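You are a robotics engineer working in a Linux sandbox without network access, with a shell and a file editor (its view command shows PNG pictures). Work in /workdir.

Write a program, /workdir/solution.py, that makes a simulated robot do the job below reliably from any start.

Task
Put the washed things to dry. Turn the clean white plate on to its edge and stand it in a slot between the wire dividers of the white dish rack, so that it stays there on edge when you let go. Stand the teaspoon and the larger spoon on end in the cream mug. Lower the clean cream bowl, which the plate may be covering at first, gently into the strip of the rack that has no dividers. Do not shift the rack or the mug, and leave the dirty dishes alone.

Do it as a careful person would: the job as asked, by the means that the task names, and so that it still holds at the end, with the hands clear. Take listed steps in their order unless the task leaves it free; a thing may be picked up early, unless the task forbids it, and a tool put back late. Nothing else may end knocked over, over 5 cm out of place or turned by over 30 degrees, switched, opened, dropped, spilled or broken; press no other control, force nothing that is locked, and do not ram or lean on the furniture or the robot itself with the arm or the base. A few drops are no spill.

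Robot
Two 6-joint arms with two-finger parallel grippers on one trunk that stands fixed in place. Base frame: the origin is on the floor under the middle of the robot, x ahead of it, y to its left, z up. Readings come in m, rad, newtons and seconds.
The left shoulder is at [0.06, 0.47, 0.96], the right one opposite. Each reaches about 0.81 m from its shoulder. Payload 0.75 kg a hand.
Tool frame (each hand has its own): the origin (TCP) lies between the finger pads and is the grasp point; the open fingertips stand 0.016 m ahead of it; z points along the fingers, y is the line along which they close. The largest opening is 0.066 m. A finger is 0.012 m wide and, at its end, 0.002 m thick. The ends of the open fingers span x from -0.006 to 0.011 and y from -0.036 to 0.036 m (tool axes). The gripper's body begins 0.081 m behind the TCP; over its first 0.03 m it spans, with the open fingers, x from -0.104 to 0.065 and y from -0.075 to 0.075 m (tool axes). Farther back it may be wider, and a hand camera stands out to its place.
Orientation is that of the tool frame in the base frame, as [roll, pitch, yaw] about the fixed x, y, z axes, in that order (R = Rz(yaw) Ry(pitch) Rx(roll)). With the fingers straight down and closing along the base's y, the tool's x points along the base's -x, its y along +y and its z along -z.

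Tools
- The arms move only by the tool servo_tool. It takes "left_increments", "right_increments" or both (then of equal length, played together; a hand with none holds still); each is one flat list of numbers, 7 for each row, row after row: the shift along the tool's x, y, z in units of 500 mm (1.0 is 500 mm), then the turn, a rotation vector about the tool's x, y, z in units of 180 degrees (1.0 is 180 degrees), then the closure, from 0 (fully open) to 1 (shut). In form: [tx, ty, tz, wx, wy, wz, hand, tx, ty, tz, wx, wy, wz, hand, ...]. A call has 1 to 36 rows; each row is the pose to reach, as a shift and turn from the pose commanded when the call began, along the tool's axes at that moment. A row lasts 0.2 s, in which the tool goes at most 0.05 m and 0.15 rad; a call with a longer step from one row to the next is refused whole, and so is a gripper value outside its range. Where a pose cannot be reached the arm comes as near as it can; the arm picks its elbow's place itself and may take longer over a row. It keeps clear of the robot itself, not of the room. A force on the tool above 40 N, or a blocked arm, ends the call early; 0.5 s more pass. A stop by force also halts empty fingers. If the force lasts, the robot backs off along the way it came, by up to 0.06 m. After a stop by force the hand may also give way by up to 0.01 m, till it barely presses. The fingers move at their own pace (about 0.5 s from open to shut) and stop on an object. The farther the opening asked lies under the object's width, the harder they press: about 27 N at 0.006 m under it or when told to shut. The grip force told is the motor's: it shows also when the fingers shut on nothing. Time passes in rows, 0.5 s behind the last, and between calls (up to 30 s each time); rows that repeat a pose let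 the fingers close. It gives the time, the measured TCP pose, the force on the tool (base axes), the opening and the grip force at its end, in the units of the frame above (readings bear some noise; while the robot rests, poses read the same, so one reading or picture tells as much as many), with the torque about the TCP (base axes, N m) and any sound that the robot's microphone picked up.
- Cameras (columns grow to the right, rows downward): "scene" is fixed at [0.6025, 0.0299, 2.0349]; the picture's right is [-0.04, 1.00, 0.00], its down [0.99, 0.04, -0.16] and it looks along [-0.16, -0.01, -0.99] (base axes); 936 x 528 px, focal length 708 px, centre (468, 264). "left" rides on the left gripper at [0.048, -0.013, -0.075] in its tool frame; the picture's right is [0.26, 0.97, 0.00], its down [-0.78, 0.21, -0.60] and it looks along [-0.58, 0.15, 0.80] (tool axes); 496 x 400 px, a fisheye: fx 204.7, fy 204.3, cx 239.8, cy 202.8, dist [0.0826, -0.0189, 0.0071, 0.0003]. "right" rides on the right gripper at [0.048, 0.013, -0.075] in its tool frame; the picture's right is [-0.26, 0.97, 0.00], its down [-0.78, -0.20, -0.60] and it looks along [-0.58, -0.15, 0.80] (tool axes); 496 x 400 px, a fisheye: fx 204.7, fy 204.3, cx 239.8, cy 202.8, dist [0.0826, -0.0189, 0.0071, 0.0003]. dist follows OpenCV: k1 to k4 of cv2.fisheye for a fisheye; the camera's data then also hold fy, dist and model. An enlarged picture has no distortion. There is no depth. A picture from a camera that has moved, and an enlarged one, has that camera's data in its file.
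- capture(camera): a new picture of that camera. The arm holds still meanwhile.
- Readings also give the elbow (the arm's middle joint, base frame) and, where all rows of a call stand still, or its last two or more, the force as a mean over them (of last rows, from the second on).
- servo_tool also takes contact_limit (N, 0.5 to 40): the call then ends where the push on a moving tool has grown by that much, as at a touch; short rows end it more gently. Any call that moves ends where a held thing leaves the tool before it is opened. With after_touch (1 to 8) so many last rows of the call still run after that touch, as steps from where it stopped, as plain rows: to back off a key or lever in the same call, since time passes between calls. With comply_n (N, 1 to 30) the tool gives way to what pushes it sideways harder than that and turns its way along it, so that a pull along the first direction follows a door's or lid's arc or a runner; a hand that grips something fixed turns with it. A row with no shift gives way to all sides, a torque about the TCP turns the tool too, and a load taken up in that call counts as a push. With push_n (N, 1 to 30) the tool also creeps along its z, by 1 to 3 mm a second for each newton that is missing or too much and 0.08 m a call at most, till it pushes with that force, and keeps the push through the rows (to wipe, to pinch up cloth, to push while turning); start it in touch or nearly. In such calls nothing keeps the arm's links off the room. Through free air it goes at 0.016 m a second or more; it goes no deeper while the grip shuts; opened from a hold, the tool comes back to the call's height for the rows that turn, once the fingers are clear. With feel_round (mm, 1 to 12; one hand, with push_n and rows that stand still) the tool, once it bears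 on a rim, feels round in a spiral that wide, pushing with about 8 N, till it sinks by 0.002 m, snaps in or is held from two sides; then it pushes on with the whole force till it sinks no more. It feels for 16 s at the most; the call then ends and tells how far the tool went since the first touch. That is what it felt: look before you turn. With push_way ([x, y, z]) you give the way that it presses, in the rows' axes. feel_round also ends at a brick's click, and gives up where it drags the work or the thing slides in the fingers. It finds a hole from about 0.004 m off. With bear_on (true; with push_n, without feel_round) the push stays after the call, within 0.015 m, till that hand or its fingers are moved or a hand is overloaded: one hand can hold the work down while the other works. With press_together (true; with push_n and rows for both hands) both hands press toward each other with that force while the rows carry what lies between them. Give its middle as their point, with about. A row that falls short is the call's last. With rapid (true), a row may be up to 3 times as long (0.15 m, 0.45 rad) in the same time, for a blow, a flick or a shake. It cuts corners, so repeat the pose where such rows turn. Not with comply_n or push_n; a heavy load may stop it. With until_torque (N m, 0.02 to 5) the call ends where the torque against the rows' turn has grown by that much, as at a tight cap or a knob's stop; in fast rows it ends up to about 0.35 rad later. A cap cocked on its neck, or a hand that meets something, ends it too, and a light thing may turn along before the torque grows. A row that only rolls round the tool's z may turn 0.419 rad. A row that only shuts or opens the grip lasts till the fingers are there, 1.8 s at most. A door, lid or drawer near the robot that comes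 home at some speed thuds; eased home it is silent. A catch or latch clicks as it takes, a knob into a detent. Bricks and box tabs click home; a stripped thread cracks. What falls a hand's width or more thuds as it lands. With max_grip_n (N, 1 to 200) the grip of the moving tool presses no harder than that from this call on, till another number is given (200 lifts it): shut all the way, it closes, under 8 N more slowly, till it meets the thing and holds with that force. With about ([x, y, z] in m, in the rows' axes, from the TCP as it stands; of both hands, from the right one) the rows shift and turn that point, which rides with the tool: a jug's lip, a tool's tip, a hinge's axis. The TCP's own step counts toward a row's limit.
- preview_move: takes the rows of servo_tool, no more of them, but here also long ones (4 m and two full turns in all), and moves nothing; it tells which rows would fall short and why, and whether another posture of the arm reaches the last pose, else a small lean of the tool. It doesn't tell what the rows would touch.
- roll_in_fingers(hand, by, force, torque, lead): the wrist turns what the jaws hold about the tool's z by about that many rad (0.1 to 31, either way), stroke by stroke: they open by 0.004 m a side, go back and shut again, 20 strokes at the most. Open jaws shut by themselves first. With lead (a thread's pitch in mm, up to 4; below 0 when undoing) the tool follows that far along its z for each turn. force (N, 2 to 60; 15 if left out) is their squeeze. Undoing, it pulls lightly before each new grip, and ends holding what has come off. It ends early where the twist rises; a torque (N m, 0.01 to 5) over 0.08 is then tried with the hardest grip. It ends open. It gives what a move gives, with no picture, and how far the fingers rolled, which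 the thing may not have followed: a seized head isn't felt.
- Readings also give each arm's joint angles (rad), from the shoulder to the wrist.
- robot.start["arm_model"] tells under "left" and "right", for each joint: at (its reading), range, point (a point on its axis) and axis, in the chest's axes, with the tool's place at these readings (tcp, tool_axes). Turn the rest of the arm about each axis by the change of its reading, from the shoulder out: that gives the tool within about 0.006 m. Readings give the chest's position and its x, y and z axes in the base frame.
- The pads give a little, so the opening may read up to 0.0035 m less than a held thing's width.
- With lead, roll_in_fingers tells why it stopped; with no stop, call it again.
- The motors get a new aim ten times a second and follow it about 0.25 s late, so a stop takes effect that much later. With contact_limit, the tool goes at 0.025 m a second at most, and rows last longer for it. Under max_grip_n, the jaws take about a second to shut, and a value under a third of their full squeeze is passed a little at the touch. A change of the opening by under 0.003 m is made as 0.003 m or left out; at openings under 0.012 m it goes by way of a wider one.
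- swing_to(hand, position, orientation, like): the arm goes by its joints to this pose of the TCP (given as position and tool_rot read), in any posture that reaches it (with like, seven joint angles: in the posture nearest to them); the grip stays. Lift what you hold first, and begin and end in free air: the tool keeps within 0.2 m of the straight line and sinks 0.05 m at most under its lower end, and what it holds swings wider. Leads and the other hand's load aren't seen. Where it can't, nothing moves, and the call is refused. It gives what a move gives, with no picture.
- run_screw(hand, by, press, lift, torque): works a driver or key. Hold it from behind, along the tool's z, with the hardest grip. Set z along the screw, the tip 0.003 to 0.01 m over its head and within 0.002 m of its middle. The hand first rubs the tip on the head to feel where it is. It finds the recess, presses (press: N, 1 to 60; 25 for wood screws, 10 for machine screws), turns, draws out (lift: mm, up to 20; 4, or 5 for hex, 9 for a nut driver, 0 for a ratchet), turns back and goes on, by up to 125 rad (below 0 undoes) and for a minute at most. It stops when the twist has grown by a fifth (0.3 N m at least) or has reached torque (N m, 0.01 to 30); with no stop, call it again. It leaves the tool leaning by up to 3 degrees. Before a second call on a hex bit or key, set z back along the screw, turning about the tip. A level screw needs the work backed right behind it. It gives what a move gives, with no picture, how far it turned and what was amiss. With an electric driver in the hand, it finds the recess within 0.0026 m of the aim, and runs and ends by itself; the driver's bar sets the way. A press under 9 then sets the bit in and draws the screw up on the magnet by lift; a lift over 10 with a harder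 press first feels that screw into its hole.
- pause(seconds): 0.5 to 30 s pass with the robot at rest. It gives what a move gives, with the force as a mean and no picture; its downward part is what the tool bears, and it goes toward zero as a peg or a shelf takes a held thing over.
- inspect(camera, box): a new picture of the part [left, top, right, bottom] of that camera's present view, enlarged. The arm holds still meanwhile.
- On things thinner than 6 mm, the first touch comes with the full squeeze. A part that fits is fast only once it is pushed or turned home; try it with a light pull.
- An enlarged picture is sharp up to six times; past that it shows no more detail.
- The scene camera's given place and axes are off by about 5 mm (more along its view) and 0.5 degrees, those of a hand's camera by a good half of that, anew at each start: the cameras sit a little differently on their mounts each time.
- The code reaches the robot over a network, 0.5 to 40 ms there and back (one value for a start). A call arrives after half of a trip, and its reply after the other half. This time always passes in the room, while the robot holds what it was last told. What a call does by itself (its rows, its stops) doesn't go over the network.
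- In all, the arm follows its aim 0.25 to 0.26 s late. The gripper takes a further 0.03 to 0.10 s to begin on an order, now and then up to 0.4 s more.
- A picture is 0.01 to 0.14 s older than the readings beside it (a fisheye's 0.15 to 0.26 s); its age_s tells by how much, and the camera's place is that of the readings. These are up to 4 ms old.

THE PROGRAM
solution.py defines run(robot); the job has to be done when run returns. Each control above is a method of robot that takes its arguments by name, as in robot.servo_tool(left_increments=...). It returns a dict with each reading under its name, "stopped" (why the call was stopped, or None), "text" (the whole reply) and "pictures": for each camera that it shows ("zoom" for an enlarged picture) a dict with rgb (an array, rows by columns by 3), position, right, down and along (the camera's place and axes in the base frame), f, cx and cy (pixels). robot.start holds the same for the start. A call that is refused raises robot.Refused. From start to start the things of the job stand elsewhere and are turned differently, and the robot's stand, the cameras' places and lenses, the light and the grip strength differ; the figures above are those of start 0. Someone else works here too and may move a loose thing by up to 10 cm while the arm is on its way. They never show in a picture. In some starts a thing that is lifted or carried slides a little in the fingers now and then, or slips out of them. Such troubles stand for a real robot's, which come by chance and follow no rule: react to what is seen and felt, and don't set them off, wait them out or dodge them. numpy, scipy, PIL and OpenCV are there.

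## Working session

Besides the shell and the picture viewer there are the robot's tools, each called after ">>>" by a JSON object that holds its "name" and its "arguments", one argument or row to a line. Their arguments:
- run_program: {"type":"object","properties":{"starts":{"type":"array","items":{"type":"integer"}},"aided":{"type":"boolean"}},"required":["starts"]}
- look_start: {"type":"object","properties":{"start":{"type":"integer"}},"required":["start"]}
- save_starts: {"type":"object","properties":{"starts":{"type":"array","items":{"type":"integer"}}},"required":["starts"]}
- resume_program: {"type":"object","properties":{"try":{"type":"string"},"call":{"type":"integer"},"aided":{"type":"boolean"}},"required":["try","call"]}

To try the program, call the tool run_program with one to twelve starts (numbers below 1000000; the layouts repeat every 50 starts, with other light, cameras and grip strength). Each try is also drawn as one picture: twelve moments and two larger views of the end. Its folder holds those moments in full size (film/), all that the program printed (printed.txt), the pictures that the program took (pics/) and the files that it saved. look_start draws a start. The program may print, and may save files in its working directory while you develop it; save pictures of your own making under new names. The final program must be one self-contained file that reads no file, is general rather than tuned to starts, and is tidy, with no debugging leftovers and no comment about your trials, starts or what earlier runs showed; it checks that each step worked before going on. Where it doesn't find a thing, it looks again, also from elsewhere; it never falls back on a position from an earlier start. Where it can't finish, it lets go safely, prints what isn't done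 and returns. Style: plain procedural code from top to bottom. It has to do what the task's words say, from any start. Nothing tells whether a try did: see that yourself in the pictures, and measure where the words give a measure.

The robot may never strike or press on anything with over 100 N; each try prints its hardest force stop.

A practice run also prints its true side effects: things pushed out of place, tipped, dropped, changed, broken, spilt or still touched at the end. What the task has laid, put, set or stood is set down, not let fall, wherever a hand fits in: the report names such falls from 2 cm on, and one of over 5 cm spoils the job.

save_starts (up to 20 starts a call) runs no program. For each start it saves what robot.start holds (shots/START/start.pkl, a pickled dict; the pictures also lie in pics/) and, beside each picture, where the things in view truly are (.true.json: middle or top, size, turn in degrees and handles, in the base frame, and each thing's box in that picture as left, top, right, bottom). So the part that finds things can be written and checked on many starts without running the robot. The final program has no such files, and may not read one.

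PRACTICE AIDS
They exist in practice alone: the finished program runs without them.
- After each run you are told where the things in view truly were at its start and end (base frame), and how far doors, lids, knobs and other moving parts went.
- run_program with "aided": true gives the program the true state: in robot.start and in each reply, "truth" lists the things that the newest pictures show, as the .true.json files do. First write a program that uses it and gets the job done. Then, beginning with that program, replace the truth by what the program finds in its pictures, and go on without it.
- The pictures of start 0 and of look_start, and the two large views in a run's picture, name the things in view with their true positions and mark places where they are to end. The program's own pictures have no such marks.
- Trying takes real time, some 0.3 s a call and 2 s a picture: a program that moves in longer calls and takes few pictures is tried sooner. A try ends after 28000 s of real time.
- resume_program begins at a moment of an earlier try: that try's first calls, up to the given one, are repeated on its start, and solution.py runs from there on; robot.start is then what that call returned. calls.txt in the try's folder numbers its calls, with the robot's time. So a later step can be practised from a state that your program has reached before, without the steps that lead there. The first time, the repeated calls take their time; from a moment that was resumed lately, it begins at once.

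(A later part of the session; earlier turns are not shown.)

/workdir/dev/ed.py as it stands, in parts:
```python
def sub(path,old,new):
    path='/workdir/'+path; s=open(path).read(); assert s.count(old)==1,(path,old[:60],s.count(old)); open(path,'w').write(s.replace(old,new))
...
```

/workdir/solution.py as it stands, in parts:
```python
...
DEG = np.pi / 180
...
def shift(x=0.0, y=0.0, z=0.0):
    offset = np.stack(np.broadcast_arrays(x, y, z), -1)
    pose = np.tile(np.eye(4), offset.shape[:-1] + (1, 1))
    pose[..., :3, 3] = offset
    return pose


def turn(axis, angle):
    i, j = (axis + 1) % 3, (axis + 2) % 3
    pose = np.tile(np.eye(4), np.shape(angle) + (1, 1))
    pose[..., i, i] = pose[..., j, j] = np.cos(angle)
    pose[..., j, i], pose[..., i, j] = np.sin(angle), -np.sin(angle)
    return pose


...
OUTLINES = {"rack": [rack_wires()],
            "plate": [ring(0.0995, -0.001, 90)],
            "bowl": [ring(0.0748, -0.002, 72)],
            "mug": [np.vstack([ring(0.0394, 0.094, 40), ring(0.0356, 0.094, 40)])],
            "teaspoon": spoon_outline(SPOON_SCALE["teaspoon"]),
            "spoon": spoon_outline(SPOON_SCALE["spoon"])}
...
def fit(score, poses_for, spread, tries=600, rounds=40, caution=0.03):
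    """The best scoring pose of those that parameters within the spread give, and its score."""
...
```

```bash
cd /workdir; cat src/2b_moves.py src/3_see.py
```

```text
# The ranges from which a grip (place, tilt, lean, give, side) and a resting place (place, spin, roll,
# drop, side) are chosen. The sign of side chooses between two ways round. The plate is always taken
# so that the hand's camera sees its face.
ROUND, NONE, EITHER = (-4, 4), (0, 0), (-1, 1)
GRIP_RANGE = {"plate": [ROUND, (19.4 * DEG, 19.4 * DEG), (-10 * DEG, 10 * DEG), (0, 28 * DEG), NONE],
              "bowl": [ROUND, (13 * DEG, 17 * DEG), (-30 * DEG, 30 * DEG), NONE, EITHER],
              "teaspoon": [(-0.04, 0.012), (-30 * DEG, 30 * DEG), (-35 * DEG, 45 * DEG), (-0.4, 0.4), EITHER],
              "spoon": [(-0.05, 0.018), (-30 * DEG, 30 * DEG), (-25 * DEG, 45 * DEG), (-0.3, 0.3), EITHER]}
REST_RANGE = {"plate": [(-0.49, 8.49), ROUND, (0, 12 * DEG), NONE, EITHER],
              "bowl": [(-0.49, 7.49), ROUND, NONE, NONE, NONE],
              "teaspoon": [(10 * DEG, 34 * DEG), ROUND, (-np.pi, np.pi), (0, 0.03), NONE],
              "spoon": [(10 * DEG, 24 * DEG), ROUND, (-np.pi, np.pi), (0, 0.03), NONE]}
# Along the strip, the bowl has most room before the first divider, and else midway between two.
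BOWL_SPOTS = np.r_[-0.12, DIVIDERS[:7] + 0.012]
EASY_SPOON_GRIP = (-0.033, 0, 8 * DEG, 0, -1)
OPENING = {"plate": 0.036, "bowl": 0.036, "teaspoon": 0.022, "spoon": 0.027}
RELEASE = {**OPENING, "plate": WIDEST}  # Let go, the plate leans over in its slot.


def grip_on(name, choice, shut=True):
    """The tool's pose in a thing's frame. As the fingers shut, the thing may give by an angle."""
    place, tilt, lean, give, side = choice
    give = 0 if shut else give
    way_round = turn(Z, np.where(side < 0, 0, np.pi))
    if name in SPOON_SCALE:
        dip = 0.016 * np.cos(lean) + 0.006 * abs(np.sin(lean)) + 0.01 * abs(np.sin(tilt))
        aside = -0.005 * np.sin(tilt)  # The upper finger must touch first; the lower one would flip the spoon.
        return shift(place, aside) @ turn(Z, give) @ turn(X, tilt) @ shift(z=dip) @ turn(Y, np.pi - lean) @ way_round
    if name == "plate":
        rim = shift(-0.091, 0, -0.006) @ turn(Y, np.pi / 2 + tilt + give)
    else:
        rim = shift(-0.0715, 0, -0.007) @ turn(Y, np.pi - tilt)
    return turn(Z, place) @ rim @ turn(X, lean) @ turn(Z, np.pi / 2) @ way_round


def way_to_grip(name, pose, choice):
    """Tool poses before the thing, nearly on it, on it, a little over it and well over it."""
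    tool = pose @ grip_on(name, choice, shut=False)
    before = tool @ shift(z=-0.07 if name == "plate" else -0.1)
    return np.array([before, tool @ shift(z=-0.03), tool, shift(z=0.04) @ tool, shift(z=0.085) @ tool])


def on_end(name, lean, roll):
    """A spoon's pose as it stands on the tip of its bowl and leans toward x."""
    tip, height, _ = SPOON_SHAPE[-1] * SPOON_SCALE[name]
    return turn(Y, lean + np.pi / 2) @ turn(X, roll + np.pi) @ shift(-tip, 0, -height)


def way_to_rest(world, name, choice):
    """The thing's poses over its resting place, on the way in and at rest."""
    place, spin, roll, drop, side = choice
    if name == "plate":  # The rim enters in the middle of the slot, then makes room for the foot.
        slot = world.things["rack"] @ shift(0.044, DIVIDERS[0] + 0.015 + 0.03 * np.round(place), 0.024)
        slot = slot @ turn(X, DIVIDER_LEAN) @ turn(Z, np.where(side < 0, 0, np.pi))
        standing = shift(z=0.1) @ turn(X, -np.pi / 2) @ turn(Z, spin)
        return np.array([slot @ shift(0, aside, up) @ turn(X, -share * roll) @ standing
                         for aside, up, share in ((0, 0.1, 1), (0.001, 0.062, 0.8), (0.008, 0.025, 0), (0.009, 0, 0))])
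    if name == "bowl":  # Tipped a little, its rim is under the rack's top wire before it fills the strip.
        spot = world.things["rack"] @ shift(0, BOWL_SPOTS[np.round(place).astype(int)], 0.092)
        return np.array([spot @ shift(across, 0, up) @ turn(Y, -tip * DEG) @ turn(Z, spin) for across, up, tip in
                         ((-0.074, 0.115, 12), (-0.075, 0.044, 12), (-0.0815, 0.031, 8), (-0.0805, 0.016, 0), (-0.08, 0, 0))])
    mug = shift(*world.things["mug"][:3, 3]) @ turn(Z, spin)
    return np.array([mug @ shift(ahead * np.tan(place), 0, up) @ on_end(name, place, roll)
                     for ahead, up in ((-0.015, 0.125), (-0.02, 0.07), (drop - 0.035, drop + 0.012))])


def grip_cost(world, arm, name, pose, choice):
    place, tilt, lean, give, _ = choice
    way = way_to_grip(name, pose, choice)
    balls = hand_balls(OPENING[name])
    tips = balls[:, Z] > -0.02
    near = np.maximum(crowding(world, arm, way, balls[tips], 0.012, (name, "counter")),
                      crowding(world, arm, way, balls[~tips], 0.022, (name,)))
    cost = near.max(0) + 0.2 * near.mean(0) + posture_cost(world, arm, way) + 0.004 * lean ** 2 + 0.02 * abs(give)
    if name in SPOON_SCALE:  # Tilted fingertips hold only the spoon's high, narrow neck.
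        height = np.interp(place, *SPOON_SHAPE.T[:2] * SPOON_SCALE[name])
        cost += 0.01 * tilt ** 2 + 4 * excess(0.004 + 0.016 * abs(np.sin(tilt)) - height)
        held = way[2] @ np.linalg.inv(grip_on(name, choice))
        cost += crowding(world, arm, held, BALLS[name], 0, (name, "counter"))
    return cost


def rest_cost(world, arm, name, grip, choice):
    """The grip is the thing's pose in the tool's frame."""
    place, _, roll, drop, _ = choice
    way = way_to_rest(world, name, choice)
    tools = way @ np.linalg.inv(grip)
    tools = np.concatenate([shift(z=0.03) @ tools[:1], tools, tools[-1:] @ shift(z=-0.07)])
    near = crowding(world, arm, tools, hand_balls(RELEASE[name]), 0.018, (name,))
    load = crowding(world, arm, way, BALLS[name], 0.03, (name, "rack", "mug", "counter", *SPOON_SCALE))
    cost = near.max(0) + 0.2 * near.mean(0) + load.max(0) + load_strain(name, grip, tools).max(0)
    if name == "plate":  # The bowl will need a spot within reach, well away from the plate.
        spots = carry(world.things["rack"], shift(-0.079, BOWL_SPOTS)[:, :3, 3])
        aside = abs(carry(np.linalg.inv(way[-1]), spots)[..., Z])
        cost += 0.3 * (excess(length(spots - arm.shoulder) - 0.58) + excess(0.15 - aside)).min(-1)
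        cost += 0.01 * roll + 0.003 * (abs(place - 4) > 3.5)
    if name == "bowl":
        cost += 0.004 * (place > 0.5)
    if name in SPOON_SCALE:  # With its back to the mug's wall, a spoon stays as it is put.
        cost += 0.003 * excess(abs(roll) - 40 * DEG)
    return cost + 0.15 * drop + excess(drop - 0.01) + posture_cost(world, arm, tools)


def rest_cost_from(world, arm, name, tool, choice):
    """What has been measured at one pose of the tool holds only near it, so straying from it costs."""
    change = np.linalg.inv(tool) @ way_to_rest(world, name, choice)[0] @ np.linalg.inv(arm.grip)
    moved, turned = length(change[..., :3, 3]), Rotation.from_matrix(change[..., :3, :3]).magnitude()
    return rest_cost(world, arm, name, arm.grip, choice) + 0.3 * excess(moved - 0.02) + 0.05 * excess(turned - 0.15)


def spot_cost(world, spot):
    """A spoon is laid only on bare counter, no farther out than the rack and the mug stand."""
    patch = carry(spot, np.array([(x, y, 0) for x in np.linspace(-0.09, 0.09, 7) for y in (-0.02, 0.02)]))
    bare = np.median([sample(view.roomy, pixels_of(view, patch.reshape(-1, 14, 3))) for view in world.survey], 0)
    beyond = excess(world.middle[X] - 0.13 - patch[..., X]) + excess(patch[..., X] - world.things["mug"][X, 3] - 0.03)
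    return 0.2 * excess(0.5 - bare).max(-1).reshape(spot.shape[:-2]) + beyond.max(-1)


def choose(cost, *ranges):
    """The best of a few searches, and its cost."""
    low, high = np.vstack(ranges).T
    return min((search(cost, low, high, 1500, 60) for _ in range(4)), key=lambda found: found[1])


def plan_grip(world, arm, name, may_detour):
    """A grip from which a thing can be put in its place. A spoon that lies too cramped for that
    gets some other grip, and a roomier spot to be laid on first."""
    pose = world.things[name]

    def direct_cost(choice):
        grip = np.linalg.inv(grip_on(name, choice[:5]))
        return grip_cost(world, arm, name, pose, choice[:5]) + rest_cost(world, arm, name, grip, choice[5:])

    def spot_for(choice):
        return shift(choice[5], choice[6]) @ pose @ turn(Z, choice[7])

    def detour_cost(choice):
        spot = spot_for(choice)
        grips = ((pose, choice[:5]), (spot, choice[:5]), (spot, EASY_SPOON_GRIP))
        return 0.003 + spot_cost(world, spot) + sum(grip_cost(world, arm, name, *grip) for grip in grips)

    (choice, cost), spot = choose(direct_cost, GRIP_RANGE[name], REST_RANGE[name]), None
    if may_detour and name in SPOON_SCALE and cost > 0.007:
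        detour, price = choose(detour_cost, GRIP_RANGE[name], [(-0.2, 0.2), (-0.25, 0.25), (-2, 2)])
        if price < cost:
            choice, cost, spot = detour, price, spot_for(detour)
    if cost > 0.1:
        raise Trouble(f"there is no room to take the {name}")
    return choice[:5], spot


# ---------------------------------------------------------------------------------- pictures

def make_view(picture, pose=None):
    """A picture with its camera's pose, which by default is the one that the robot tells."""
    if pose is None:
        pose = shift(*picture["position"])
        axes = np.array([picture["right"], picture["down"], picture["along"]]).T
        pose[:3, :3] = Rotation.from_matrix(axes).as_matrix()
    return SimpleNamespace(picture=picture, image=picture["rgb"].astype(np.float32), pose=pose, fields={})


def project(view, points):
    """Pixels, as column + 1j * row, of points in the camera's frame."""
    lens = view.picture
    x, y, z = np.moveaxis(points.astype(np.float32), -1, 0)
    if lens.get("model") == "fisheye":
        radius = np.hypot(x, y) + 1e-9
        angle = np.arctan2(radius, z)
        scale = angle / radius * np.polyval(np.r_[lens["dist"][::-1], 1].astype(np.float32), angle * angle)
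    else:
        scale = 1 / np.maximum(z, 1e-3)
    pixels = lens["f"] * x * scale + lens["cx"] - 0.5
    return (pixels + 1j * (lens.get("fy", lens["f"]) * y * scale + lens["cy"] - 0.5)).astype(np.complex64)


def pixels_of(view, points):
    return project(view, carry(np.linalg.inv(view.pose), points))


def sample(image, pixels):
    return cv2.remap(image, pixels.real.copy(), pixels.imag.copy(), cv2.INTER_LINEAR)


def line_field(image, blur, wires):
    """Where edges, or bright wires, run: their direction at double angle, and what isn't dark."""
    smooth = cv2.GaussianBlur(image, (0, 0), blur)
    if wires:
        xx, yy, xy = (cv2.Sobel(smooth[..., 2], -1, *order) for order in ((2, 0), (0, 2), (1, 1)))
        lines = xx - yy + 2j * xy
        lines *= np.clip(-(xx + yy) / (abs(lines) + 1e-6) + 0.5, 0, 1)
    else:
        lines = -((cv2.Sobel(smooth, -1, 1, 0) + 1j * cv2.Sobel(smooth, -1, 0, 1)) ** 2).sum(-1)
        lines /= np.sqrt(abs(lines)) + 1e-6
    grey = image.mean(-1)
    lit = cv2.dilate(np.uint8(grey > 0.4 * np.percentile(grey, 90)), np.ones((7, 7))) > 0
    lines *= lit / (abs(lines) + 2 * np.median(abs(lines[lit])) + 1e-6) if lit.any() else 0
    return np.dstack([lines.real, lines.imag, lit]).astype(np.float32)


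def agreement(view, outline, poses, blur=1.0):
    """How well an outline at each of these poses lies on the picture's lines, from 0 to 1."""
    kind = blur, outline is OUTLINES["rack"][0]
    if kind not in view.fields:
        view.fields[kind] = line_field(view.image, *kind)
    to_camera = (np.linalg.inv(view.pose) @ poses).reshape(-1, 4, 4).astype(np.float32)
    ends = project(view, carry(to_camera, outline.reshape(-1, 3).astype(np.float32)))
    found = sample(view.fields[kind], (ends[:, ::2] + ends[:, 1::2]) / 2)
    way = (ends[:, 1::2] - ends[:, ::2]) ** 2
    match = (found[..., 0] * way.real + found[..., 1] * way.imag) / (abs(way) + 0.1)
    return match.sum(-1) / np.maximum(found[..., 2].sum(-1), 0.6 * len(outline))


def overlook(view, outline, pose, blur):
    """Wipes a thing's own lines out of what other outlines are compared with."""
    field = view.fields[blur, False] = line_field(view.image, blur, False)
    pixels = pixels_of(view, carry(pose, outline))
    width = 0.003 * view.picture["f"] / length(pose[:3, 3] - view.pose[:3, 3])
    cv2.polylines(field, np.int32(np.dstack([pixels.real, pixels.imag])), False, (0, 0, 0), int(width + 2 * blur))


def likeness(views, parts, blur, poses):
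    """Agreement over several pictures, in which an outline's worst part counts most."""
    scores = np.mean([[agreement(view, part, poses, blur) for part in parts] for view in views], 0)
    return (scores.mean(0) + scores.min(0)) / 2


def openness(view, poses):
    """The cosine between the line of sight and the axis of a dish at each of these poses."""
    local = np.linalg.inv(view.pose) @ poses
    return abs((local[..., :3, Z] * local[..., :3, 3]).sum(-1)) / length(local[..., :3, 3])


def mark_bare_counter(world, view):
    """Notes for each pixel how much it looks like bare counter. The rack's floor and the mug leave it open."""
    grey = cv2.GaussianBlur(view.image, (0, 0), 0.6).mean(-1)
    usual = np.log(np.median(grey[grey >= 0.4 * np.percentile(grey, 90)]) + 12)
    local = np.log(cv2.medianBlur(np.uint8(grey), 61) + np.float32(12))
    odd = abs(np.log(grey + 12) - np.where(abs(local - usual) < 0.3, local, usual))
    bare, hidden = excess(1 - 2 * odd).astype(np.float32), np.zeros(odd.shape, np.uint8)
    for name in {"rack", "mug"} & set(world.things):
        body = BALLS[name][:, :3] * ((0.9, 0.9, 0) if name == "rack" else 1)
        points = carry(np.linalg.inv(view.pose) @ world.things[name], body)
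        pixels = project(view, points[points[:, Z] > 0.02])
        if len(pixels):
            hull = cv2.convexHull(np.int32(np.clip(np.c_[pixels.real, pixels.imag], -1e4, 1e4)))
            cv2.fillConvexPoly(hidden, hull, 1)
    view.bare, view.roomy = np.where(hidden, np.float32(0.6), bare), cv2.blur(bare * (hidden == 0), (15, 15))


def spoon_likeness(view, name, poses):
    """How well a spoon lying at each of these poses explains the edges and the gap in the counter."""
    pixels = pixels_of(view, carry(poses.reshape(-1, 4, 4), PROBES[name].reshape(-1, 3)))
    bare = 1 - sample(1 - view.bare, pixels).reshape(-1, 7, 24)  # Outside the picture it shows no spoon.
    thirds = bare[:, :4].reshape(-1, 4, 3, 8)
    handle = thirds[:, ::3].mean(-1).min(1) - thirds[:, 1:3].min(1).mean(-1)
    bowl = np.sort(bare[:, 6])[:, 12:].mean(-1) - bare[:, 4:6].mean(-1).max(1)
    contrast = np.c_[handle, bowl, bowl]
    return (contrast.mean(1) + contrast.min(1)) / 4 + likeness([view], OUTLINES[name], 1.0, poses) / 2


def difference_of(view, old, new):
    """A view that shows what has changed between two pictures."""
    return SimpleNamespace(picture=view.picture, image=new.image - old.image + 128, pose=view.pose, fields={})


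def change_in(view, other, hand):
    """A view that is positive where it differs from the other one, negative where not, and 0 on the hand."""
    new, old = (np.log(cv2.GaussianBlur(each.image, (0, 0), 0.8) + 30) for each in (view, other))
    new -= np.median(new - old, (0, 1))
    nearest = np.clip(new, cv2.erode(old, np.ones((3, 3))), cv2.dilate(old, np.ones((3, 3))))
    change = np.minimum(5 * abs(new - nearest).max(-1), 1) - 0.4
    balls = hand_balls(0.006)
    for each in (view, other):
        centres = carry(np.linalg.inv(each.pose) @ hand, balls[:, :3])
        sizes = each.picture["f"] * (balls[:, 3] + 0.003) / np.maximum(centres[:, Z], 0.02)
        for pixel, size in zip(project(each, centres), sizes):
            cv2.circle(change, (int(pixel.real), int(pixel.imag)), int(size), 0, -1)
    return SimpleNamespace(picture=view.picture, image=cv2.GaussianBlur(change, (0, 0), 1.5), pose=view.pose)


def cover(changes, name, poses):
    """How well a spoon at each of these poses covers what has changed, and no more."""
    points = carry(poses.reshape(-1, 4, 4), PROBES[name][:, ::2].reshape(-1, 3))
    found = np.mean([sample(view.image, pixels_of(view, points)) for view in changes], 0)
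    return found.reshape(-1, 7, 12).mean(-1) @ [0, 0.25, 0.25, 0, 0.25, 0.25, -0.3]


def fit(score, poses_for, spread, tries=600, rounds=40, caution=0.03):
    """The best scoring pose of those that parameters within the spread give, and its score."""
    spread = np.array(spread)

    def cost(choice):
        return caution * ((choice.T / spread) ** 2).mean(-1) - score(poses_for(choice))

    pose = poses_for(search(cost, -spread, spread, tries, rounds)[0])
    return pose, score(pose)[0]


def scan(view, name, height, middle, reach):
    """The likeliest level poses of a thing within reach of a point, along x and along y."""
    step = 0.004 if name == "rack" else 0.003
    count, border = int(2 * reach / step), int(length(np.vstack(OUTLINES[name])[..., :2]).max() / step) + 4
    offsets = step * np.arange(-border, count + border) - reach
    xs, ys = np.meshgrid(middle[X] + offsets, middle[Y] + offsets, indexing="ij")

    @cache
    def layer(z):
        pixels = pixels_of(view, np.dstack([xs, ys, np.full_like(xs, height + z)]))
        if name in SPOON_SCALE:
            return sample(cv2.GaussianBlur(view.bare, (0, 0), 1), pixels)
        field = line_field(sample(cv2.GaussianBlur(view.image, (0, 0), 0.8), pixels), 0.8, name == "rack")
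        return field[..., 0] + 1j * field[..., 1]

    def mean_at(points, weights):
        cells = np.round(points[:, :2] / step).astype(int) + border
        return sum((layer(round(z / 0.006) * 0.006)[i:i + count, j:j + count] * weight).real
                   for (i, j), z, weight in zip(cells, points[:, Z], weights)) / len(points)

    def score_at(yaw):
        if name in SPOON_SCALE:
            bare = [mean_at(row[::2], np.ones(12, np.float32)) for row in carry(turn(Z, yaw), PROBES[name])]
            handle = np.minimum(bare[0], bare[3]) - (bare[1] + bare[2]) / 2
            bowl = 0.3 + 0.6 * bare[6] - (bare[4] + bare[5]) / 2
            return (handle + bowl) / 2 + np.minimum(handle, bowl)
        outline = OUTLINES[name][0]
        level = carry(turn(Z, yaw), outline[abs(outline[:, 1, Z] - outline[:, 0, Z]) < 0.003][::2])
        way = level[:, 1] - level[:, 0]
        return mean_at(level.mean(1), np.exp(-2j * np.arctan2(way[:, X], way[:, Y])).astype(np.complex64))

    yaws = np.arange(0, 360, {"rack": 2, "teaspoon": 4, "spoon": 3}.get(name, 360)) * DEG
    scores = np.array([score_at(yaw) for yaw in yaws])
    best = scores.max(0)
    peaks = np.argwhere((best == cv2.dilate(best, np.ones((5, 5)))) & (best > 0))
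    peaks = peaks[np.argsort(-best[tuple(peaks.T)])[:8 if name in SPOON_SCALE else 4]]
    return [shift(*middle[:2] + step * peak - reach, height) @ turn(Z, yaws[scores[:, peak[0], peak[1]].argmax()])
            for peak in peaks]
```

```bash
cd /workdir; cat src/4_find.py
```

```text
# ---------------------------------------------------------------------------------- finding

# The heights at which a thing's frame is looked for, and the score from which it counts as seen.
HEIGHTS = {"plate": (COUNTER + 0.082, COUNTER + 0.02), "bowl": (COUNTER + 0.068,)}
SEEN = {"plate": 0.55, "bowl": 0.48, "mug": 0.45, "teaspoon": 0.34, "spoon": 0.37}
# How far a held thing may slide along and twist about the tool's axes, and then its own x.
SLIP = {"plate": (1e-4, 1e-4, 0.012, 0.2, 0.8, 0.04, 1e-4, 1e-4),
        "bowl": (0.01, 0.002, 0.012, 0.25, 0.5, 0.05, 1e-4, 1e-4),
        **dict.fromkeys(SPOON_SCALE, (0.005, 0.002, 0.008, 0.03, 1.5, 0.08, 0.035, 0.5))}
# Where a hand's camera looks at its side of the counter: ahead, outward and its two slants.
STATIONS = [(-0.1, 0.35, 0.25, 0), (-0.06, 0.35, 0.4, 0.45), (0.02, 0.35, 0.25, 0), (-0.06, 0.33, 0.4, -0.4),
            (-0.1, 0.5, 0.3, 0), (0.04, 0.48, 0.25, 0.2), (0.02, 0.28, 0.15, -0.2)]
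STAR = np.vstack([np.eye(3), -np.eye(3)])


def calibrate_mount(arm, picture):
    """Where the hand's camera sits on the tool, from the outline of the open fingertips."""
    flip = [1, -arm.outward, 1]
    near = [(.012, .042, -.002), (.0086, .033, .016), (-.0018, .033, .016), (-.0024, .0325, -.009)]
    far = [(.012, -.0419, -.0045), (.0083, -.033, .016), (-.0019, -.033, .016), (-.0066, -.0337, -.002)]
    tips = np.vstack([strokes(pair, 0.002) for tip in (near, far) for pair in zip(tip, tip[1:])]) * flip
    view = make_view(picture)
    view.image = 40 * np.log(view.image + 10)
    view.pose = np.linalg.inv(arm.read) @ view.pose
    view.pose[:3, 3] = np.array([0.0482, 0.0128, -0.0747]) * flip
    offset, _ = fit(partial(likeness, [view], [tips], 0.8), lambda step: shift(*step), [0.008, 0.008, 0.012], 6000)
    return np.linalg.inv(offset) @ view.pose


def enlarge(robot, camera, pose, points):
    """An enlarged view of what lies between these points, from a camera whose pose may be given."""
    whole = make_view(robot.start["pictures"][camera], pose)
    pixels = pixels_of(whole, points)
    size = np.array(whole.image.shape[1::-1])
    low = np.clip([pixels.real.min(), pixels.imag.min()], 0, size - 60)
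    high = np.clip([pixels.real.max(), pixels.imag.max()], low + 60, size)
    reply = robot.inspect(camera=camera, box=[int(edge) for edge in (*low, *high)])
    return make_view(reply["pictures"]["zoom"], pose)


def snapshot(arm):
    return make_view(arm.robot.capture(camera=arm.side)["pictures"][arm.side], true_pose(arm) @ arm.mount)


def close_up(arm, centre, radius):
    """A view through the hand's camera, enlarged round a point."""
    return enlarge(arm.robot, arm.side, true_pose(arm) @ arm.mount, centre + radius * STAR)


def scene_view(world, centre, radius):
    """A view through the scene camera, enlarged round a point."""
    return enlarge(world.robot, "scene", world.fixed_camera, centre + radius * STAR)


def settled(rack):
    """The rack's pose as seen from afar, set right by the fact that it stands on the counter.

    It stands level, or with a foot or two over the counter's edge and at most one foot in the air.
    """
    feet = np.sort(carry(rack, RACK_FEET)[:, Z])
    if feet[-1] - feet[0] < 0.013:
        return shift(*rack[:2, 3], COUNTER) @ turn(Z, np.arctan2(rack[Y, X], rack[X, X]))
    return shift(z=COUNTER - feet[-2]) @ rack


def fit_rack(view, guess, blur, reach):
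    return fit(partial(likeness, [view], OUTLINES["rack"], blur), lambda step: nudge(guess, step.T),
               [reach] * 3 + [4 * reach] * 3, 4000, 100)


def rack_guesses(view, middle, reach):
    """Likely poses of the rack, standing level or tipped over the counter's front edge."""
    guesses = []
    for roll, pitch in ((0, 0), (2.5, -4), (-2.5, -4)):
        tipping = shift(*middle) @ turn(X, roll * DEG) @ turn(Y, pitch * DEG) @ shift(*-middle)
        askew = make_view(view.picture, np.linalg.inv(tipping) @ view.pose)
        guesses += [tipping @ guess for guess in scan(askew, "rack", COUNTER, middle, reach)]
    return guesses + [guess @ turn(Z, np.pi) for guess in guesses[::4]]


def find_rack(world):
    """Looks for the rack with the scene camera, first between the arms and then all round."""
    for reach in (0.3, 0.45):
        corners = world.middle + [(x, y, z) for x in (-reach, reach) for y in (-0.1 - reach, 0.1 + reach)
                                  for z in (0, 0.13)]
        view = enlarge(world.robot, "scene", None, corners)
        guesses = rack_guesses(view, world.middle, reach) + [world.things.get("rack", shift(*world.middle))]
        pose, score = max((fit_rack(view, guess, 2, 0.03) for guess in guesses), key=lambda found: found[1])
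        if score > 0.3:
            view = enlarge(world.robot, "scene", None, carry(pose, 1.1 * BALLS["rack"][:, :3]))
            pose = fit_rack(view, pose, 1.5, 0.012)[0]
            world.things["rack"] = settled(pose)
            offset = (world.things["rack"] - pose) @ [0, 0, 0.08, 1]
            world.fixed_camera = shift(*offset[:3]) @ view.pose
            return
        for arm in world.arms:
            stand_by(world, arm)
    raise Trouble("the rack is not to be seen")


def stand_by(world, arm):
    """Takes a hand up and out of the way, to its own side."""
    look_over(world, arm, world.middle + [-0.04, 0.42 * arm.outward, 0], 0.4, (0.25, 0))


def glance(world, arm, reach=0.018, swing=0.045):
    """The hand camera's whole view. If that shows the rack, the arm's readings are corrected by it."""
    view, hand, rack = snapshot(arm), true_pose(arm), world.things["rack"]
    seen, score = fit(partial(likeness, [view], OUTLINES["rack"], 1.5),
                      lambda step: hand @ np.linalg.inv(nudge(hand, step.T)) @ rack,
                      [reach] * 3 + [swing] * 3, 12000, 100)
    view.shows_rack = score > (0.3 if arm.holds else 0.4)  # Shut fingers and their load hide much of it.
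    if view.shows_rack:
        learn_error(arm, rack @ np.linalg.inv(seen) @ hand)
        view.pose = true_pose(arm) @ arm.mount
    return view


def orient(world, arm):
    """Finds the error of an arm's readings from a view of the whole rack."""
    for ahead, outward in ((-0.05, 0.08), (-0.08, 0.14), (-0.02, 0.11)):
        look_over(world, arm, world.things["rack"][:3, 3] + [ahead, outward * arm.outward, 0.03], 0.4, (0.25, 0))
        if glance(world, arm, 0.028, 0.12).shows_rack:
            return stand_by(world, arm)
    raise Trouble(f"the {arm.side} camera does not show the rack")


def refine(score, name, guess, reach, rise=0.002):
    """The best scoring pose near a guess, at the same tilt, and its score."""
    spread = [reach, reach, rise if name in HEIGHTS else 1e-4, 8 * reach if name in SPOON_SCALE else 1e-4]
    tries = int(2e6 * reach * (2 * reach + 5 * rise))
    return fit(score, lambda step: shift(*step[:3]) @ guess @ turn(Z, step[3]), spread, tries, 25)


def tipped(pose, step):
    return shift(*step[:3]) @ pose @ turn(X, step[3]) @ turn(Y, step[4])


def locate_dish(views, name, guess):
    """The pose near a guess, at whatever tilt, on which several views agree best, and its score."""
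    def score(poses):  # Seen on edge, a rim fits any straight line.
        return np.mean([agreement(view, OUTLINES[name][0], poses, 3) * np.minimum(4 * openness(view, poses), 1)
                        for view in views], 0)

    return fit(score, partial(tipped, guess), [0.03, 0.03, 0.025, 0.45, 0.45], 20000, 100)


def locate_spoon(views, name, mug):
    """The pose of a spoon that leans in the mug on which several views agree best, and its score."""
    handle = OUTLINES[name][0]
    along = handle[:, 0, X] / SPOON_SCALE[name]
    parts = [handle[along < -0.06], handle[(along >= -0.06) & (along < -0.015)]]
    for view in views:
        overlook(view, OUTLINES["mug"][0], mug, 1.5)

    def leaning(step):
        spin, skew, lean, roll, rise = step
        on_rim = mug @ turn(Z, spin) @ shift(0.031, 0, 0.095) @ turn(Z, skew)
        return on_rim @ shift(-0.083 * np.tan(0.5 + lean), 0, rise - 0.081) @ on_end(name, 0.5 + lean, roll)

    def score(poses):  # Lines in the background fit some parts in some views, so the worse half counts.
        scores = [agreement(view, part, poses, 1.5) for view in views for part in parts]
        return np.sort(scores, 0)[:len(views)].mean(0)

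    return fit(score, leaning, [4, 0.6, 0.25, 2.5, 0.008], 40000, 100)


def doubt(world, name, pose):
    """A thing is less likely to lie far from where it last was, or where it has been sought in vain."""
    def way_from(other):
        return length(pose[:2, 3] - other[:2, 3])

    misses = sum(way_from(other) < 0.02 for other in world.not_seen_at[name])
    return 0.05 * misses ** 0.7 + 0.06 * (way_from(world.things.get(name, pose)) > 0.15)


def is_over_rack(world, pose):
    across, along, _ = (np.linalg.inv(world.things["rack"]) @ pose)[:3, 3]
    return abs(across) < 0.15 and abs(along) < 0.2


def recognise(world, views, name, middle, unsure, least):
    """The pose of a thing on which two of the views agree best, or None. It mustn't lie in sure things."""
    def is_free(pose):
        skip = "counter", "room", "rack", *unsure  # A thing may reach under the rack's edge or lean on it.
        return not is_over_rack(world, pose) and crowding(world, world.arms[0], pose, BALLS[name], -0.02, skip) == 0

    for view in views:
        mark_bare_counter(world, view)
    scores = [partial(spoon_likeness, view, name) if name in SPOON_SCALE else
              partial(likeness, [view], OUTLINES[name], 1.2) for view in views]
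    guesses = [refine(score, name, guess, 0.008) for view, score in zip(views, scores)
               for height in HEIGHTS.get(name, [COUNTER]) for guess in scan(view, name, height, middle, 0.3)]
    guesses.sort(key=lambda guess: -guess[1])
    best = None
    for pose, value in guesses:
        if value > least and is_free(pose):
            fits = [refine(score, name, pose, 0.008) for score in scores]
            value = np.sort([value for _, value in fits])[-2:].mean() - doubt(world, name, pose)
            if value > least:
                best, least, best_fits = pose, value, fits
    if best is None and name in HEIGHTS and name in world.things:  # It may have fallen and lie askew.
        askew = [locate_dish(views, name, pose) for pose, _ in guesses[:6]]
        return max((found for found in askew if found[1] > 0.35 and is_free(found[0])),
                   key=lambda found: found[1], default=[None])[0]
    if best is not None and name == "mug":
        spins = turn(Z, np.arange(0, 360, 3) * DEG)
        votes = sum(value * agreement(view, MUG_HANDLE, pose @ spins) for view, (pose, value) in zip(views, best_fits))
        return best @ spins[votes.argmax()]
    return best


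def find(world, arm, name):
    """Looks for a thing, and for its neighbours, from ever more places."""
    names = ("plate", "bowl") if name in HEIGHTS else ("mug", "spoon", "teaspoon")
    names = [other for other in names if other == name or other not in (*world.placed, arm.holds)]
    views = world.survey = []
    for ahead, outward, *slant in STATIONS:
        target = world.middle + [ahead, outward * arm.outward, 0.01]
        look_over(world, arm, target, 0.4, (slant[0], -arm.outward * slant[1]))
        glance(world, arm)
        views.append(close_up(arm, target + [0.04, 0, 0], 0.21))
        if len(views) in (3, 5, 7):
            unsure = {*names, *world.placed}
            for other in names:
                least = SEEN[other] - 0.08 * (other == name and len(views) == 7)  # At last, the best has to do.
                pose = recognise(world, views, other, world.middle + [0, 0.4 * arm.outward, 0], unsure, least)
                if pose is not None:
                    world.things[other] = pose
                    unsure.remove(other)
            if name not in unsure and "mug" not in unsure:
                world.known |= set(names) - unsure
                if name in HEIGHTS:
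                    world.left_limit = world.things[name][Y, 3] + 0.19
                return
    raise Trouble(f"the {name if name in unsure else 'mug'} is not to be seen")


def sight(world, view, name, reach):
    """Tells if a view from nearby shows a thing within reach of where it was, and notes where exactly."""
    score = partial(agreement, view, np.vstack(OUTLINES[name]))  # From so near, a part may be out of view.
    guess = world.things[name]
    if name == "plate":  # It is seen at a flat angle, where a slight error in the camera's tilt tells.
        pose, value = fit(score, partial(tipped, guess), [reach] * 3 + [0.03 + 2 * reach] * 2, 20000, 80)
    else:
        pose, value = refine(score, name, guess, reach, reach if name == "bowl" else 0.002)
    if value < (0.5 + 14 * reach) * SEEN[name]:  # A wider search finds better chance matches.
        world.not_seen_at[name].append(guess)
        return False
    world.things[name] = pose
    return True


def fit_grip(name, hand, grip, width, pairs, own, reach):
    """The hand's pose and the grip that best explain two outside cameras' views and the hand's own."""
    outline, pads = OUTLINES[name], hand @ shift(z=0.01)
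    spread = np.r_[[reach] * 3, SLIP[name]]
    if name in SPOON_SCALE:
        spread[-1] = 0.5 if width > 0.003 else 2  # A handle that has rolled lies flat between the pads.
        pairs = [(change_in(old, new, hand), change_in(new, old, hand)) for old, new in pairs]
    else:
        pairs = [[difference_of(view, *pair) for view in pair] for pair in pairs]

    def poses_for(step):
        held = pads @ nudge(np.eye(4), step[3:9].T) @ shift(z=-0.01) @ grip
        held = held @ shift(step[9], 0, 0.007) @ turn(X, step[10]) @ shift(z=-0.007)
        return np.array([held, shift(*step[:3]) @ held])

    def score(poses):
        if name in SPOON_SCALE:  # A camera whose view is blocked has no say.
            outside = sum(excess(cover(pair, name, poses[1])) for pair in pairs)
            return outside / 2 + 0.3 * agreement(own, outline[0], poses[0], 1.5)
        outside = sum(likeness(pair, outline, 3 if name == "plate" else 1.5, poses[1]) for pair in pairs)
        return (outside + likeness([own], outline, 1.5, poses[0])) / 3

    caution = 0.1 if name in SPOON_SCALE else 0.03
    wide = fit(score, poses_for, spread, 12000, 150, caution)
    spread[7] = 0.25  # A wider swing between the pads is rare, and has to explain the views clearly better.
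    narrow = fit(score, poses_for, spread, 12000, 150, caution)
    (held, seen), value = wide if wide[1] > narrow[1] + 0.05 else narrow
    return seen @ np.linalg.inv(held) @ hand, np.linalg.inv(hand) @ held, value


def measure_grip(world, arm, helper, reach, least):
    """Finds how the held thing has slid or twisted between the pads, and where it truly hangs.

    Two cameras see it before and after a short move; the difference hides the background.
    """
    start = true_pose(arm)
    centre = (start @ arm.grip)[:3, 3] + [0, 0, 0.01]
    before = close_up(helper, centre, 0.14), scene_view(world, centre, 0.14)
    across = np.cross(centre - true_pose(helper)[:3, 3], [0, 0, 1])
    aside = shift(*np.outer(across / length(across), [0.04, -0.04])[:2], 0.02) @ start
    cost = crowding(world, arm, aside, outer_balls(arm), 0.04) + posture_cost(world, arm, [aside])
    slide(arm, aside[cost.argmin()])
    after = close_up(helper, centre, 0.14), scene_view(world, centre, 0.14)
    hand = true_pose(arm)
    for view in before:
        view.pose = hand @ np.linalg.inv(start) @ view.pose
    own = snapshot(arm) if arm.holds == "plate" else close_up(arm, (hand @ arm.grip)[:3, 3], 0.1)
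    hand, grip, score = fit_grip(arm.holds, hand, arm.first_grip, arm.width, list(zip(before, after)), own, reach)
    if score > least:
        arm.grip = grip
        learn_error(arm, hand)
    return score > least
```

```bash
cd /workdir; cat src/5_job.py; cat dev/build.py
```

```text
# ---------------------------------------------------------------------------------- the job

def helper_of(world, arm):
    return world.arms[arm is world.arms[0]]


def pinches(arm):
    return arm.opening == 0 and 0.0008 < arm.width < 0.016


def shortfall(arm, goal):
    return goal[:3, 3] - true_pose(arm)[:3, 3]


def pick(world, arm, name, may_detour):
    """Takes a thing and lifts it. Gives the spot on which it has to be laid first, if any."""
    for _ in range(3):
        (choice, spot), expected = plan_grip(world, arm, name, may_detour), world.things[name]
        arm.opening = WIDEST
        travel(world, arm, way_to_grip(name, expected, choice)[0])
        if not sight(world, glance(world, arm), name, 0.035 if name == "plate" else 0.018):
            raise Trouble(f"the {name} is not where it was")
        if length(difference(world.things[name], expected)[:3]) < 0.012:
            break
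    arm.retreat = true_pose(arm)
    set_grip(arm, OPENING[name])
    slide(arm, way_to_grip(name, world.things[name], choice)[1])
    if not sight(world, snapshot(arm), name, 0.008):
        raise Trouble(f"the {name} has been moved")
    way = way_to_grip(name, world.things[name], choice)
    if name in SPOON_SCALE:
        creep(arm, [way[2] @ shift(z=-0.012), way[2], shift(z=-0.008) @ way[2]], 2, 14)
    else:
        creep(arm, [way[2] @ shift(z=-0.015), way[2]], 4, 4)
    if length(shortfall(arm, way[2])) > 0.014:
        raise Trouble(f"the hand was held up on its way to the {name}")
    set_grip(arm, 0)
    if not pinches(arm) or name in SPOON_SCALE and arm.width < 0.003:
        world.not_seen_at[name].append(world.things[name])
        raise Trouble(f"the fingers did not get a good hold of the {name}")
    arm.holds, arm.retreat = name, way[4]
    arm.grip = arm.first_grip = np.linalg.inv(grip_on(name, choice))
    if name == "plate" and "bowl" not in world.known and world.things[name][Z, 3] > COUNTER + 0.06:
        world.things["bowl"] = shift(z=-0.014) @ world.things[name]  # That is what it has been lying on.
    creep(arm, way[3:4], 7)
    slide(arm, way[4])
    arm.retreat = None
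    return spot


def watch(world, arm, name, centre, distance, aside):
    """Brings a hand's camera to bear on a thing, from its own side. Tells if it sees the rack."""
    edge_on = abs(world.things["rack"][X, Y]) if name == "plate" else 0
    look_over(world, arm, centre, distance, (RANDOM.uniform(0.2, 0.4) + 0.45 * edge_on, -aside * arm.outward))
    return glance(world, arm).shows_rack


def line_up(world, arm, name):
    """Brings the held thing over its place, checks how it hangs, and gives the way down."""
    helper = helper_of(world, arm)
    if name in SPOON_SCALE:
        look_over(world, arm, world.things["mug"][:3, 3] + [0, 0, 0.095], 0.26, (0.5, 0))
        if not sight(world, glance(world, arm), "mug", 0.018):
            find(world, arm, "mug")
    for least in (0.3, 0.3, 0.2, 0.2):  # If a camera's view stays blocked, a weaker match has to do.
        choice, cost = choose(partial(rest_cost, world, arm, name, arm.grip), REST_RANGE[name])
        if cost > 0.1:
            raise Trouble(f"there is no room to put the {name} in")
        over = way_to_rest(world, name, choice)[0]
        tool = over @ np.linalg.inv(arm.grip)
        travel(world, arm, tool)
        shown = watch(world, helper, name, over[:3, 3], 0.5, 1), glance(world, arm).shows_rack
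        if not any(shown) and name in HEIGHTS:
            stand_by(world, helper)
            stand_by(world, arm)
            find_rack(world)
            raise Trouble("the rack was not seen in its place")
        if measure_grip(world, arm, helper, 0.005 if all(shown) else 0.015, least):
            choice, price = choose(partial(rest_cost_from, world, arm, name, tool), REST_RANGE[name])
            if price < cost + 0.012:
                return way_to_rest(world, name, choice)
        stand_by(world, helper)
    raise Trouble(f"the {name} could not be lined up")


def let_go(world, arm):
    """Opens the fingers round what has been set down, and draws them back."""
    name, hand = arm.holds, true_pose(arm)
    way = shift(z=[0.035, 0.07]) @ hand if name == "bowl" else hand @ shift(z=[-0.035, -0.07])
    arm.holds, arm.retreat, world.things[name] = None, way[1], hand @ arm.grip
    set_grip(arm, RELEASE[name])
    creep(arm, way[:1], 7)
    slide(arm, way[1], 0.012)
    arm.retreat = None


def put(world, arm, name):
    """Sets the held thing down in its place."""
    tools = line_up(world, arm, name) @ np.linalg.inv(arm.grip)
    arm.retreat = tools[0]
    beyond = [] if name in SPOON_SCALE else [shift(z=-0.006) @ tools[-1]]
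    creep(arm, [*tools, *beyond], 4, 15, 0.003)
    if length(shortfall(arm, tools[-1])) > 0.018:
        raise Trouble(f"the {name} did not go right down")
    let_go(world, arm)


def is_in_rack(world, arm, name):
    """Looks at a dish that has been set down, with both hands' cameras."""
    for each in world.arms:
        stand_by(world, each)
    find_rack(world)  # It may have rocked under the load.
    helper, centre = helper_of(world, arm), world.things[name][:3, 3]
    watch(world, arm, name, centre, 0.33, 0.5)
    watch(world, helper, name, centre, 0.5, 1)
    pose, score = locate_dish([close_up(camera, centre, 0.12) for camera in (arm, helper)], name, world.things[name])
    if score < (0.2 if name == "plate" else 0.35):
        return False
    world.things[name] = pose
    world.known.add(name)
    inside = np.linalg.inv(world.things["rack"]) @ pose
    across, along, height = inside[:3, 3]
    if name == "plate":
        return abs(inside[Y, Z]) > 0.9 and height < 0.14 and DIVIDERS[0] - 0.01 < along < DIVIDERS[-1] + 0.01
    return inside[Z, Z] > 0.9 and height < 0.11 and across < -0.05


def is_in_mug(world, arm, name):
    """Looks from three sides for a spoon's handle that leans on the mug's rim."""
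    mug, views = world.things["mug"], []
    centre = mug[:3, 3] + [0, 0, 0.115]
    for ahead, outward in ((0.25, 0.8), (0.7, 0), (0.25, -0.8)):
        look_over(world, arm, centre, 0.28, (ahead + RANDOM.uniform(-0.1, 0.1), -outward * arm.outward))
        view = close_up(arm, centre, 0.11)
        seen, _ = fit(partial(likeness, [view], OUTLINES["mug"], 1.2), lambda step: shift(*step) @ mug, [0.025] * 3, 12000)
        view.pose = mug @ np.linalg.inv(seen) @ view.pose
        views.append(view)
    pose, score = locate_spoon(views, name, mug)
    if score > 0.32:
        world.things[name] = pose
    return score > 0.32


def is_in_place(world, arm, name):
    return is_in_rack(world, arm, name) if name in HEIGHTS else is_in_mug(world, arm, name)


def is_by_its_place(world, name):
    """Tells if a thing was last known to be in the rack or the mug."""
    if name not in world.things:
        return False
    if name in HEIGHTS:
        return is_over_rack(world, world.things[name])
    return "mug" in world.things and length(world.things[name][:2, 3] - world.things["mug"][:2, 3]) < 0.06


def way_down(arm):
    """The shift that would take the held thing straight down to the counter."""
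    return shift(z=COUNTER - carry(true_pose(arm) @ arm.grip, BALLS[arm.holds][:, :3])[:, Z].min())


def back_off(world, arm, name):
    """After trouble, takes the hand back out."""
    if arm.holds and not pinches(arm):
        world.things[name] = shift(z=0.01) @ way_down(arm) @ true_pose(arm) @ arm.grip
        arm.holds = None
    if not arm.holds:
        set_grip(arm, OPENING[name])
    if arm.retreat is not None:
        goal, arm.retreat = arm.retreat, None
        slide(arm, goal, 0.012)


def set_down(world, arm, spot):
    """Lays the held thing on a spot of the counter, or back where it was taken from.

    A spoon that has twisted between the pads twists back as it touches, so the hand does not follow it.
    """
    tool = spot @ np.linalg.inv(arm.first_grip if arm.holds in SPOON_SCALE else arm.grip)
    travel(world, arm, shift(z=0.07) @ tool)
    arm.retreat = shift(z=0.07) @ tool
    creep(arm, [shift(z=0.02) @ tool, shift(z=-0.004) @ tool], 3, 10)
    let_go(world, arm)


def give_up(world, arm):
    """Lowers what can be neither placed nor put back till it bears on something, and lets go."""
    creep(arm, [way_down(arm) @ true_pose(arm)], 4)
    let_go(world, arm)


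def attempt(step, world, *arguments):
    """Runs a step and gives what it gives, or None after trouble."""
    try:
        return step(world, *arguments)
    except (Trouble, world.robot.Refused) as trouble:
        print("Trouble:", trouble)
        return None


def move_to_place(world, arm, name):
    """One go at a thing, from wherever the last one ended. Tells if the thing is in its place."""
    stand_by(world, helper_of(world, arm))
    if not arm.holds:
        if is_by_its_place(world, name):
            if is_in_place(world, arm, name):
                return True
            stand_by(world, helper_of(world, arm))
            attempt(find, world, arm, name)  # Only if it has not fallen out is it taken from there.
        if name not in world.known:
            find(world, arm, name)
        spot = pick(world, arm, name, True)
        if spot is not None:
            set_down(world, arm, spot)
            pick(world, arm, name, False)
    put(world, arm, name)
    return is_in_place(world, arm, name)


def put_to_dry(world, arm, name):
    """Has several goes at a thing. If it won't go in from one grip, it is put back and taken anew."""
    for go in range(1, 10):
        if arm.holds not in (None, name):
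            return
        if attempt(move_to_place, world, arm, name):
            world.placed.append(name)
            return
        world.known.discard(name)
        attempt(back_off, world, arm, name)
        if arm.holds and go % 3 == 0:
            attempt(set_down, world, arm, world.things[name])
            attempt(back_off, world, arm, name)
    if arm.holds:
        attempt(give_up, world, arm)


def make_arm(robot, side, outward):
    arm = SimpleNamespace(robot=robot, side=side, outward=outward, shoulder=np.array([0.06, 0.47 * outward, 0.96]),
                          error=NO_ERROR, opening=WIDEST, holds=None, grip=None, first_grip=None, retreat=None)
    take_reading(arm, robot.start)
    arm.aim, arm.mount = arm.read, calibrate_mount(arm, robot.start["pictures"][side])
    return arm


def get_bearings(world):
    find_rack(world)
    world.middle = np.r_[world.things["rack"][:2, 3], COUNTER]
    for arm in world.arms:
        orient(world, arm)
    return True


def run(robot):
    left, right = make_arm(robot, "left", 1), make_arm(robot, "right", -1)
    world = SimpleNamespace(robot=robot, arms=[left, right], things={}, known=set(), placed=[], survey=[],
                            not_seen_at={name: [] for name in SEEN}, middle=np.array([0.42, 0, COUNTER]),
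                            left_limit=0.58)
    steps = [(left, "plate"), (right, "teaspoon"), (right, "spoon"), (left, "bowl")]
    if any(attempt(get_bearings, world) for _ in range(2)):
        for arm, name in steps:
            put_to_dry(world, arm, name)
    for arm in world.arms:
        attempt(stand_by, world, arm)
    undone = [name for _, name in steps if name not in world.placed]
    print("Not put to dry: " + ", ".join(undone) if undone else "All four things are put to dry.")
import sys,importlib.util
ORDER=['1_base','0_shapes','2_plan','2b_moves','3_see','4_find','5_job']
import os
def source(): return ''.join(open(f'/workdir/src/{n}.py').read() for n in ORDER if os.path.exists(f'/workdir/src/{n}.py'))
def module():
    open('/tmp/prog.py','w').write(source()); sp=importlib.util.spec_from_file_location('prog','/tmp/prog.py'); m=importlib.util.module_from_spec(sp); sp.loader.exec_module(m); return m
if __name__=='__main__':
    open('/workdir/solution.py','w').write(source()+''.join(open(f'/workdir/dev/{n}.py').read() for n in sys.argv[1:]))
```

```bash
cd /workdir; awk 'length>120 {print FILENAME": "FNR": "length}' src/*.py; python3 -m pyflakes src/1_base.py 2>&1 | head -3; cat dev/ed.py
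```

```text
src/2b_moves.py: 63: 126
src/5_job.py: 137: 123
python3.13: No module named pyflakes
def sub(path,old,new):
    path='/workdir/'+path; s=open(path).read(); assert s.count(old)==1,(path,old[:60],s.count(old)); open(path,'w').write(s.replace(old,new))
def cut(path,a,b,new):
    path='/workdir/'+path; s=open(path).read(); i=s.index(a); j=s.index(b,i) if b else len(s); open(path,'w').write(s[:i]+new+s[j:])
```

```bash
cd /workdir; cp -r src src_old7; python3 - <<'E'
import sys; sys.path.insert(0,'dev')
from ed import *
sub('src/2b_moves.py','''        return np.array([spot @ shift(across, 0, up) @ turn(Y, -tip * DEG) @ turn(Z, spin) for across, up, tip in
                         ((-0.074, 0.115, 12), (-0.075, 0.044, 12), (-0.0815, 0.031, 8), (-0.0805, 0.016, 0), (-0.08, 0, 0))])
''','''        stages = (-0.074, 0.115, 12), (-0.075, 0.044, 12), (-0.0815, 0.031, 8), (-0.0805, 0.016, 0), (-0.08, 0, 0)
        return np.array([spot @ shift(across, 0, up) @ turn(Y, -tip * DEG) @ turn(Z, spin)
                         for across, up, tip in stages])
''')
sub('src/5_job.py','''        seen, _ = fit(partial(likeness, [view], OUTLINES["mug"], 1.2), lambda step: shift(*step) @ mug, [0.025] * 3, 12000)
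''','''        rim = partial(likeness, [view], OUTLINES["mug"], 1.2)
        seen, _ = fit(rim, lambda step: shift(*step) @ mug, [0.025] * 3, 12000)
''')
E
awk 'length>120 {print FILENAME": "FNR": "length}' src/*.py; python3 dev/build.py diag; python3 -c "import ast;ast.parse(open('solution.py').read())"
```

```text
(no output)
```

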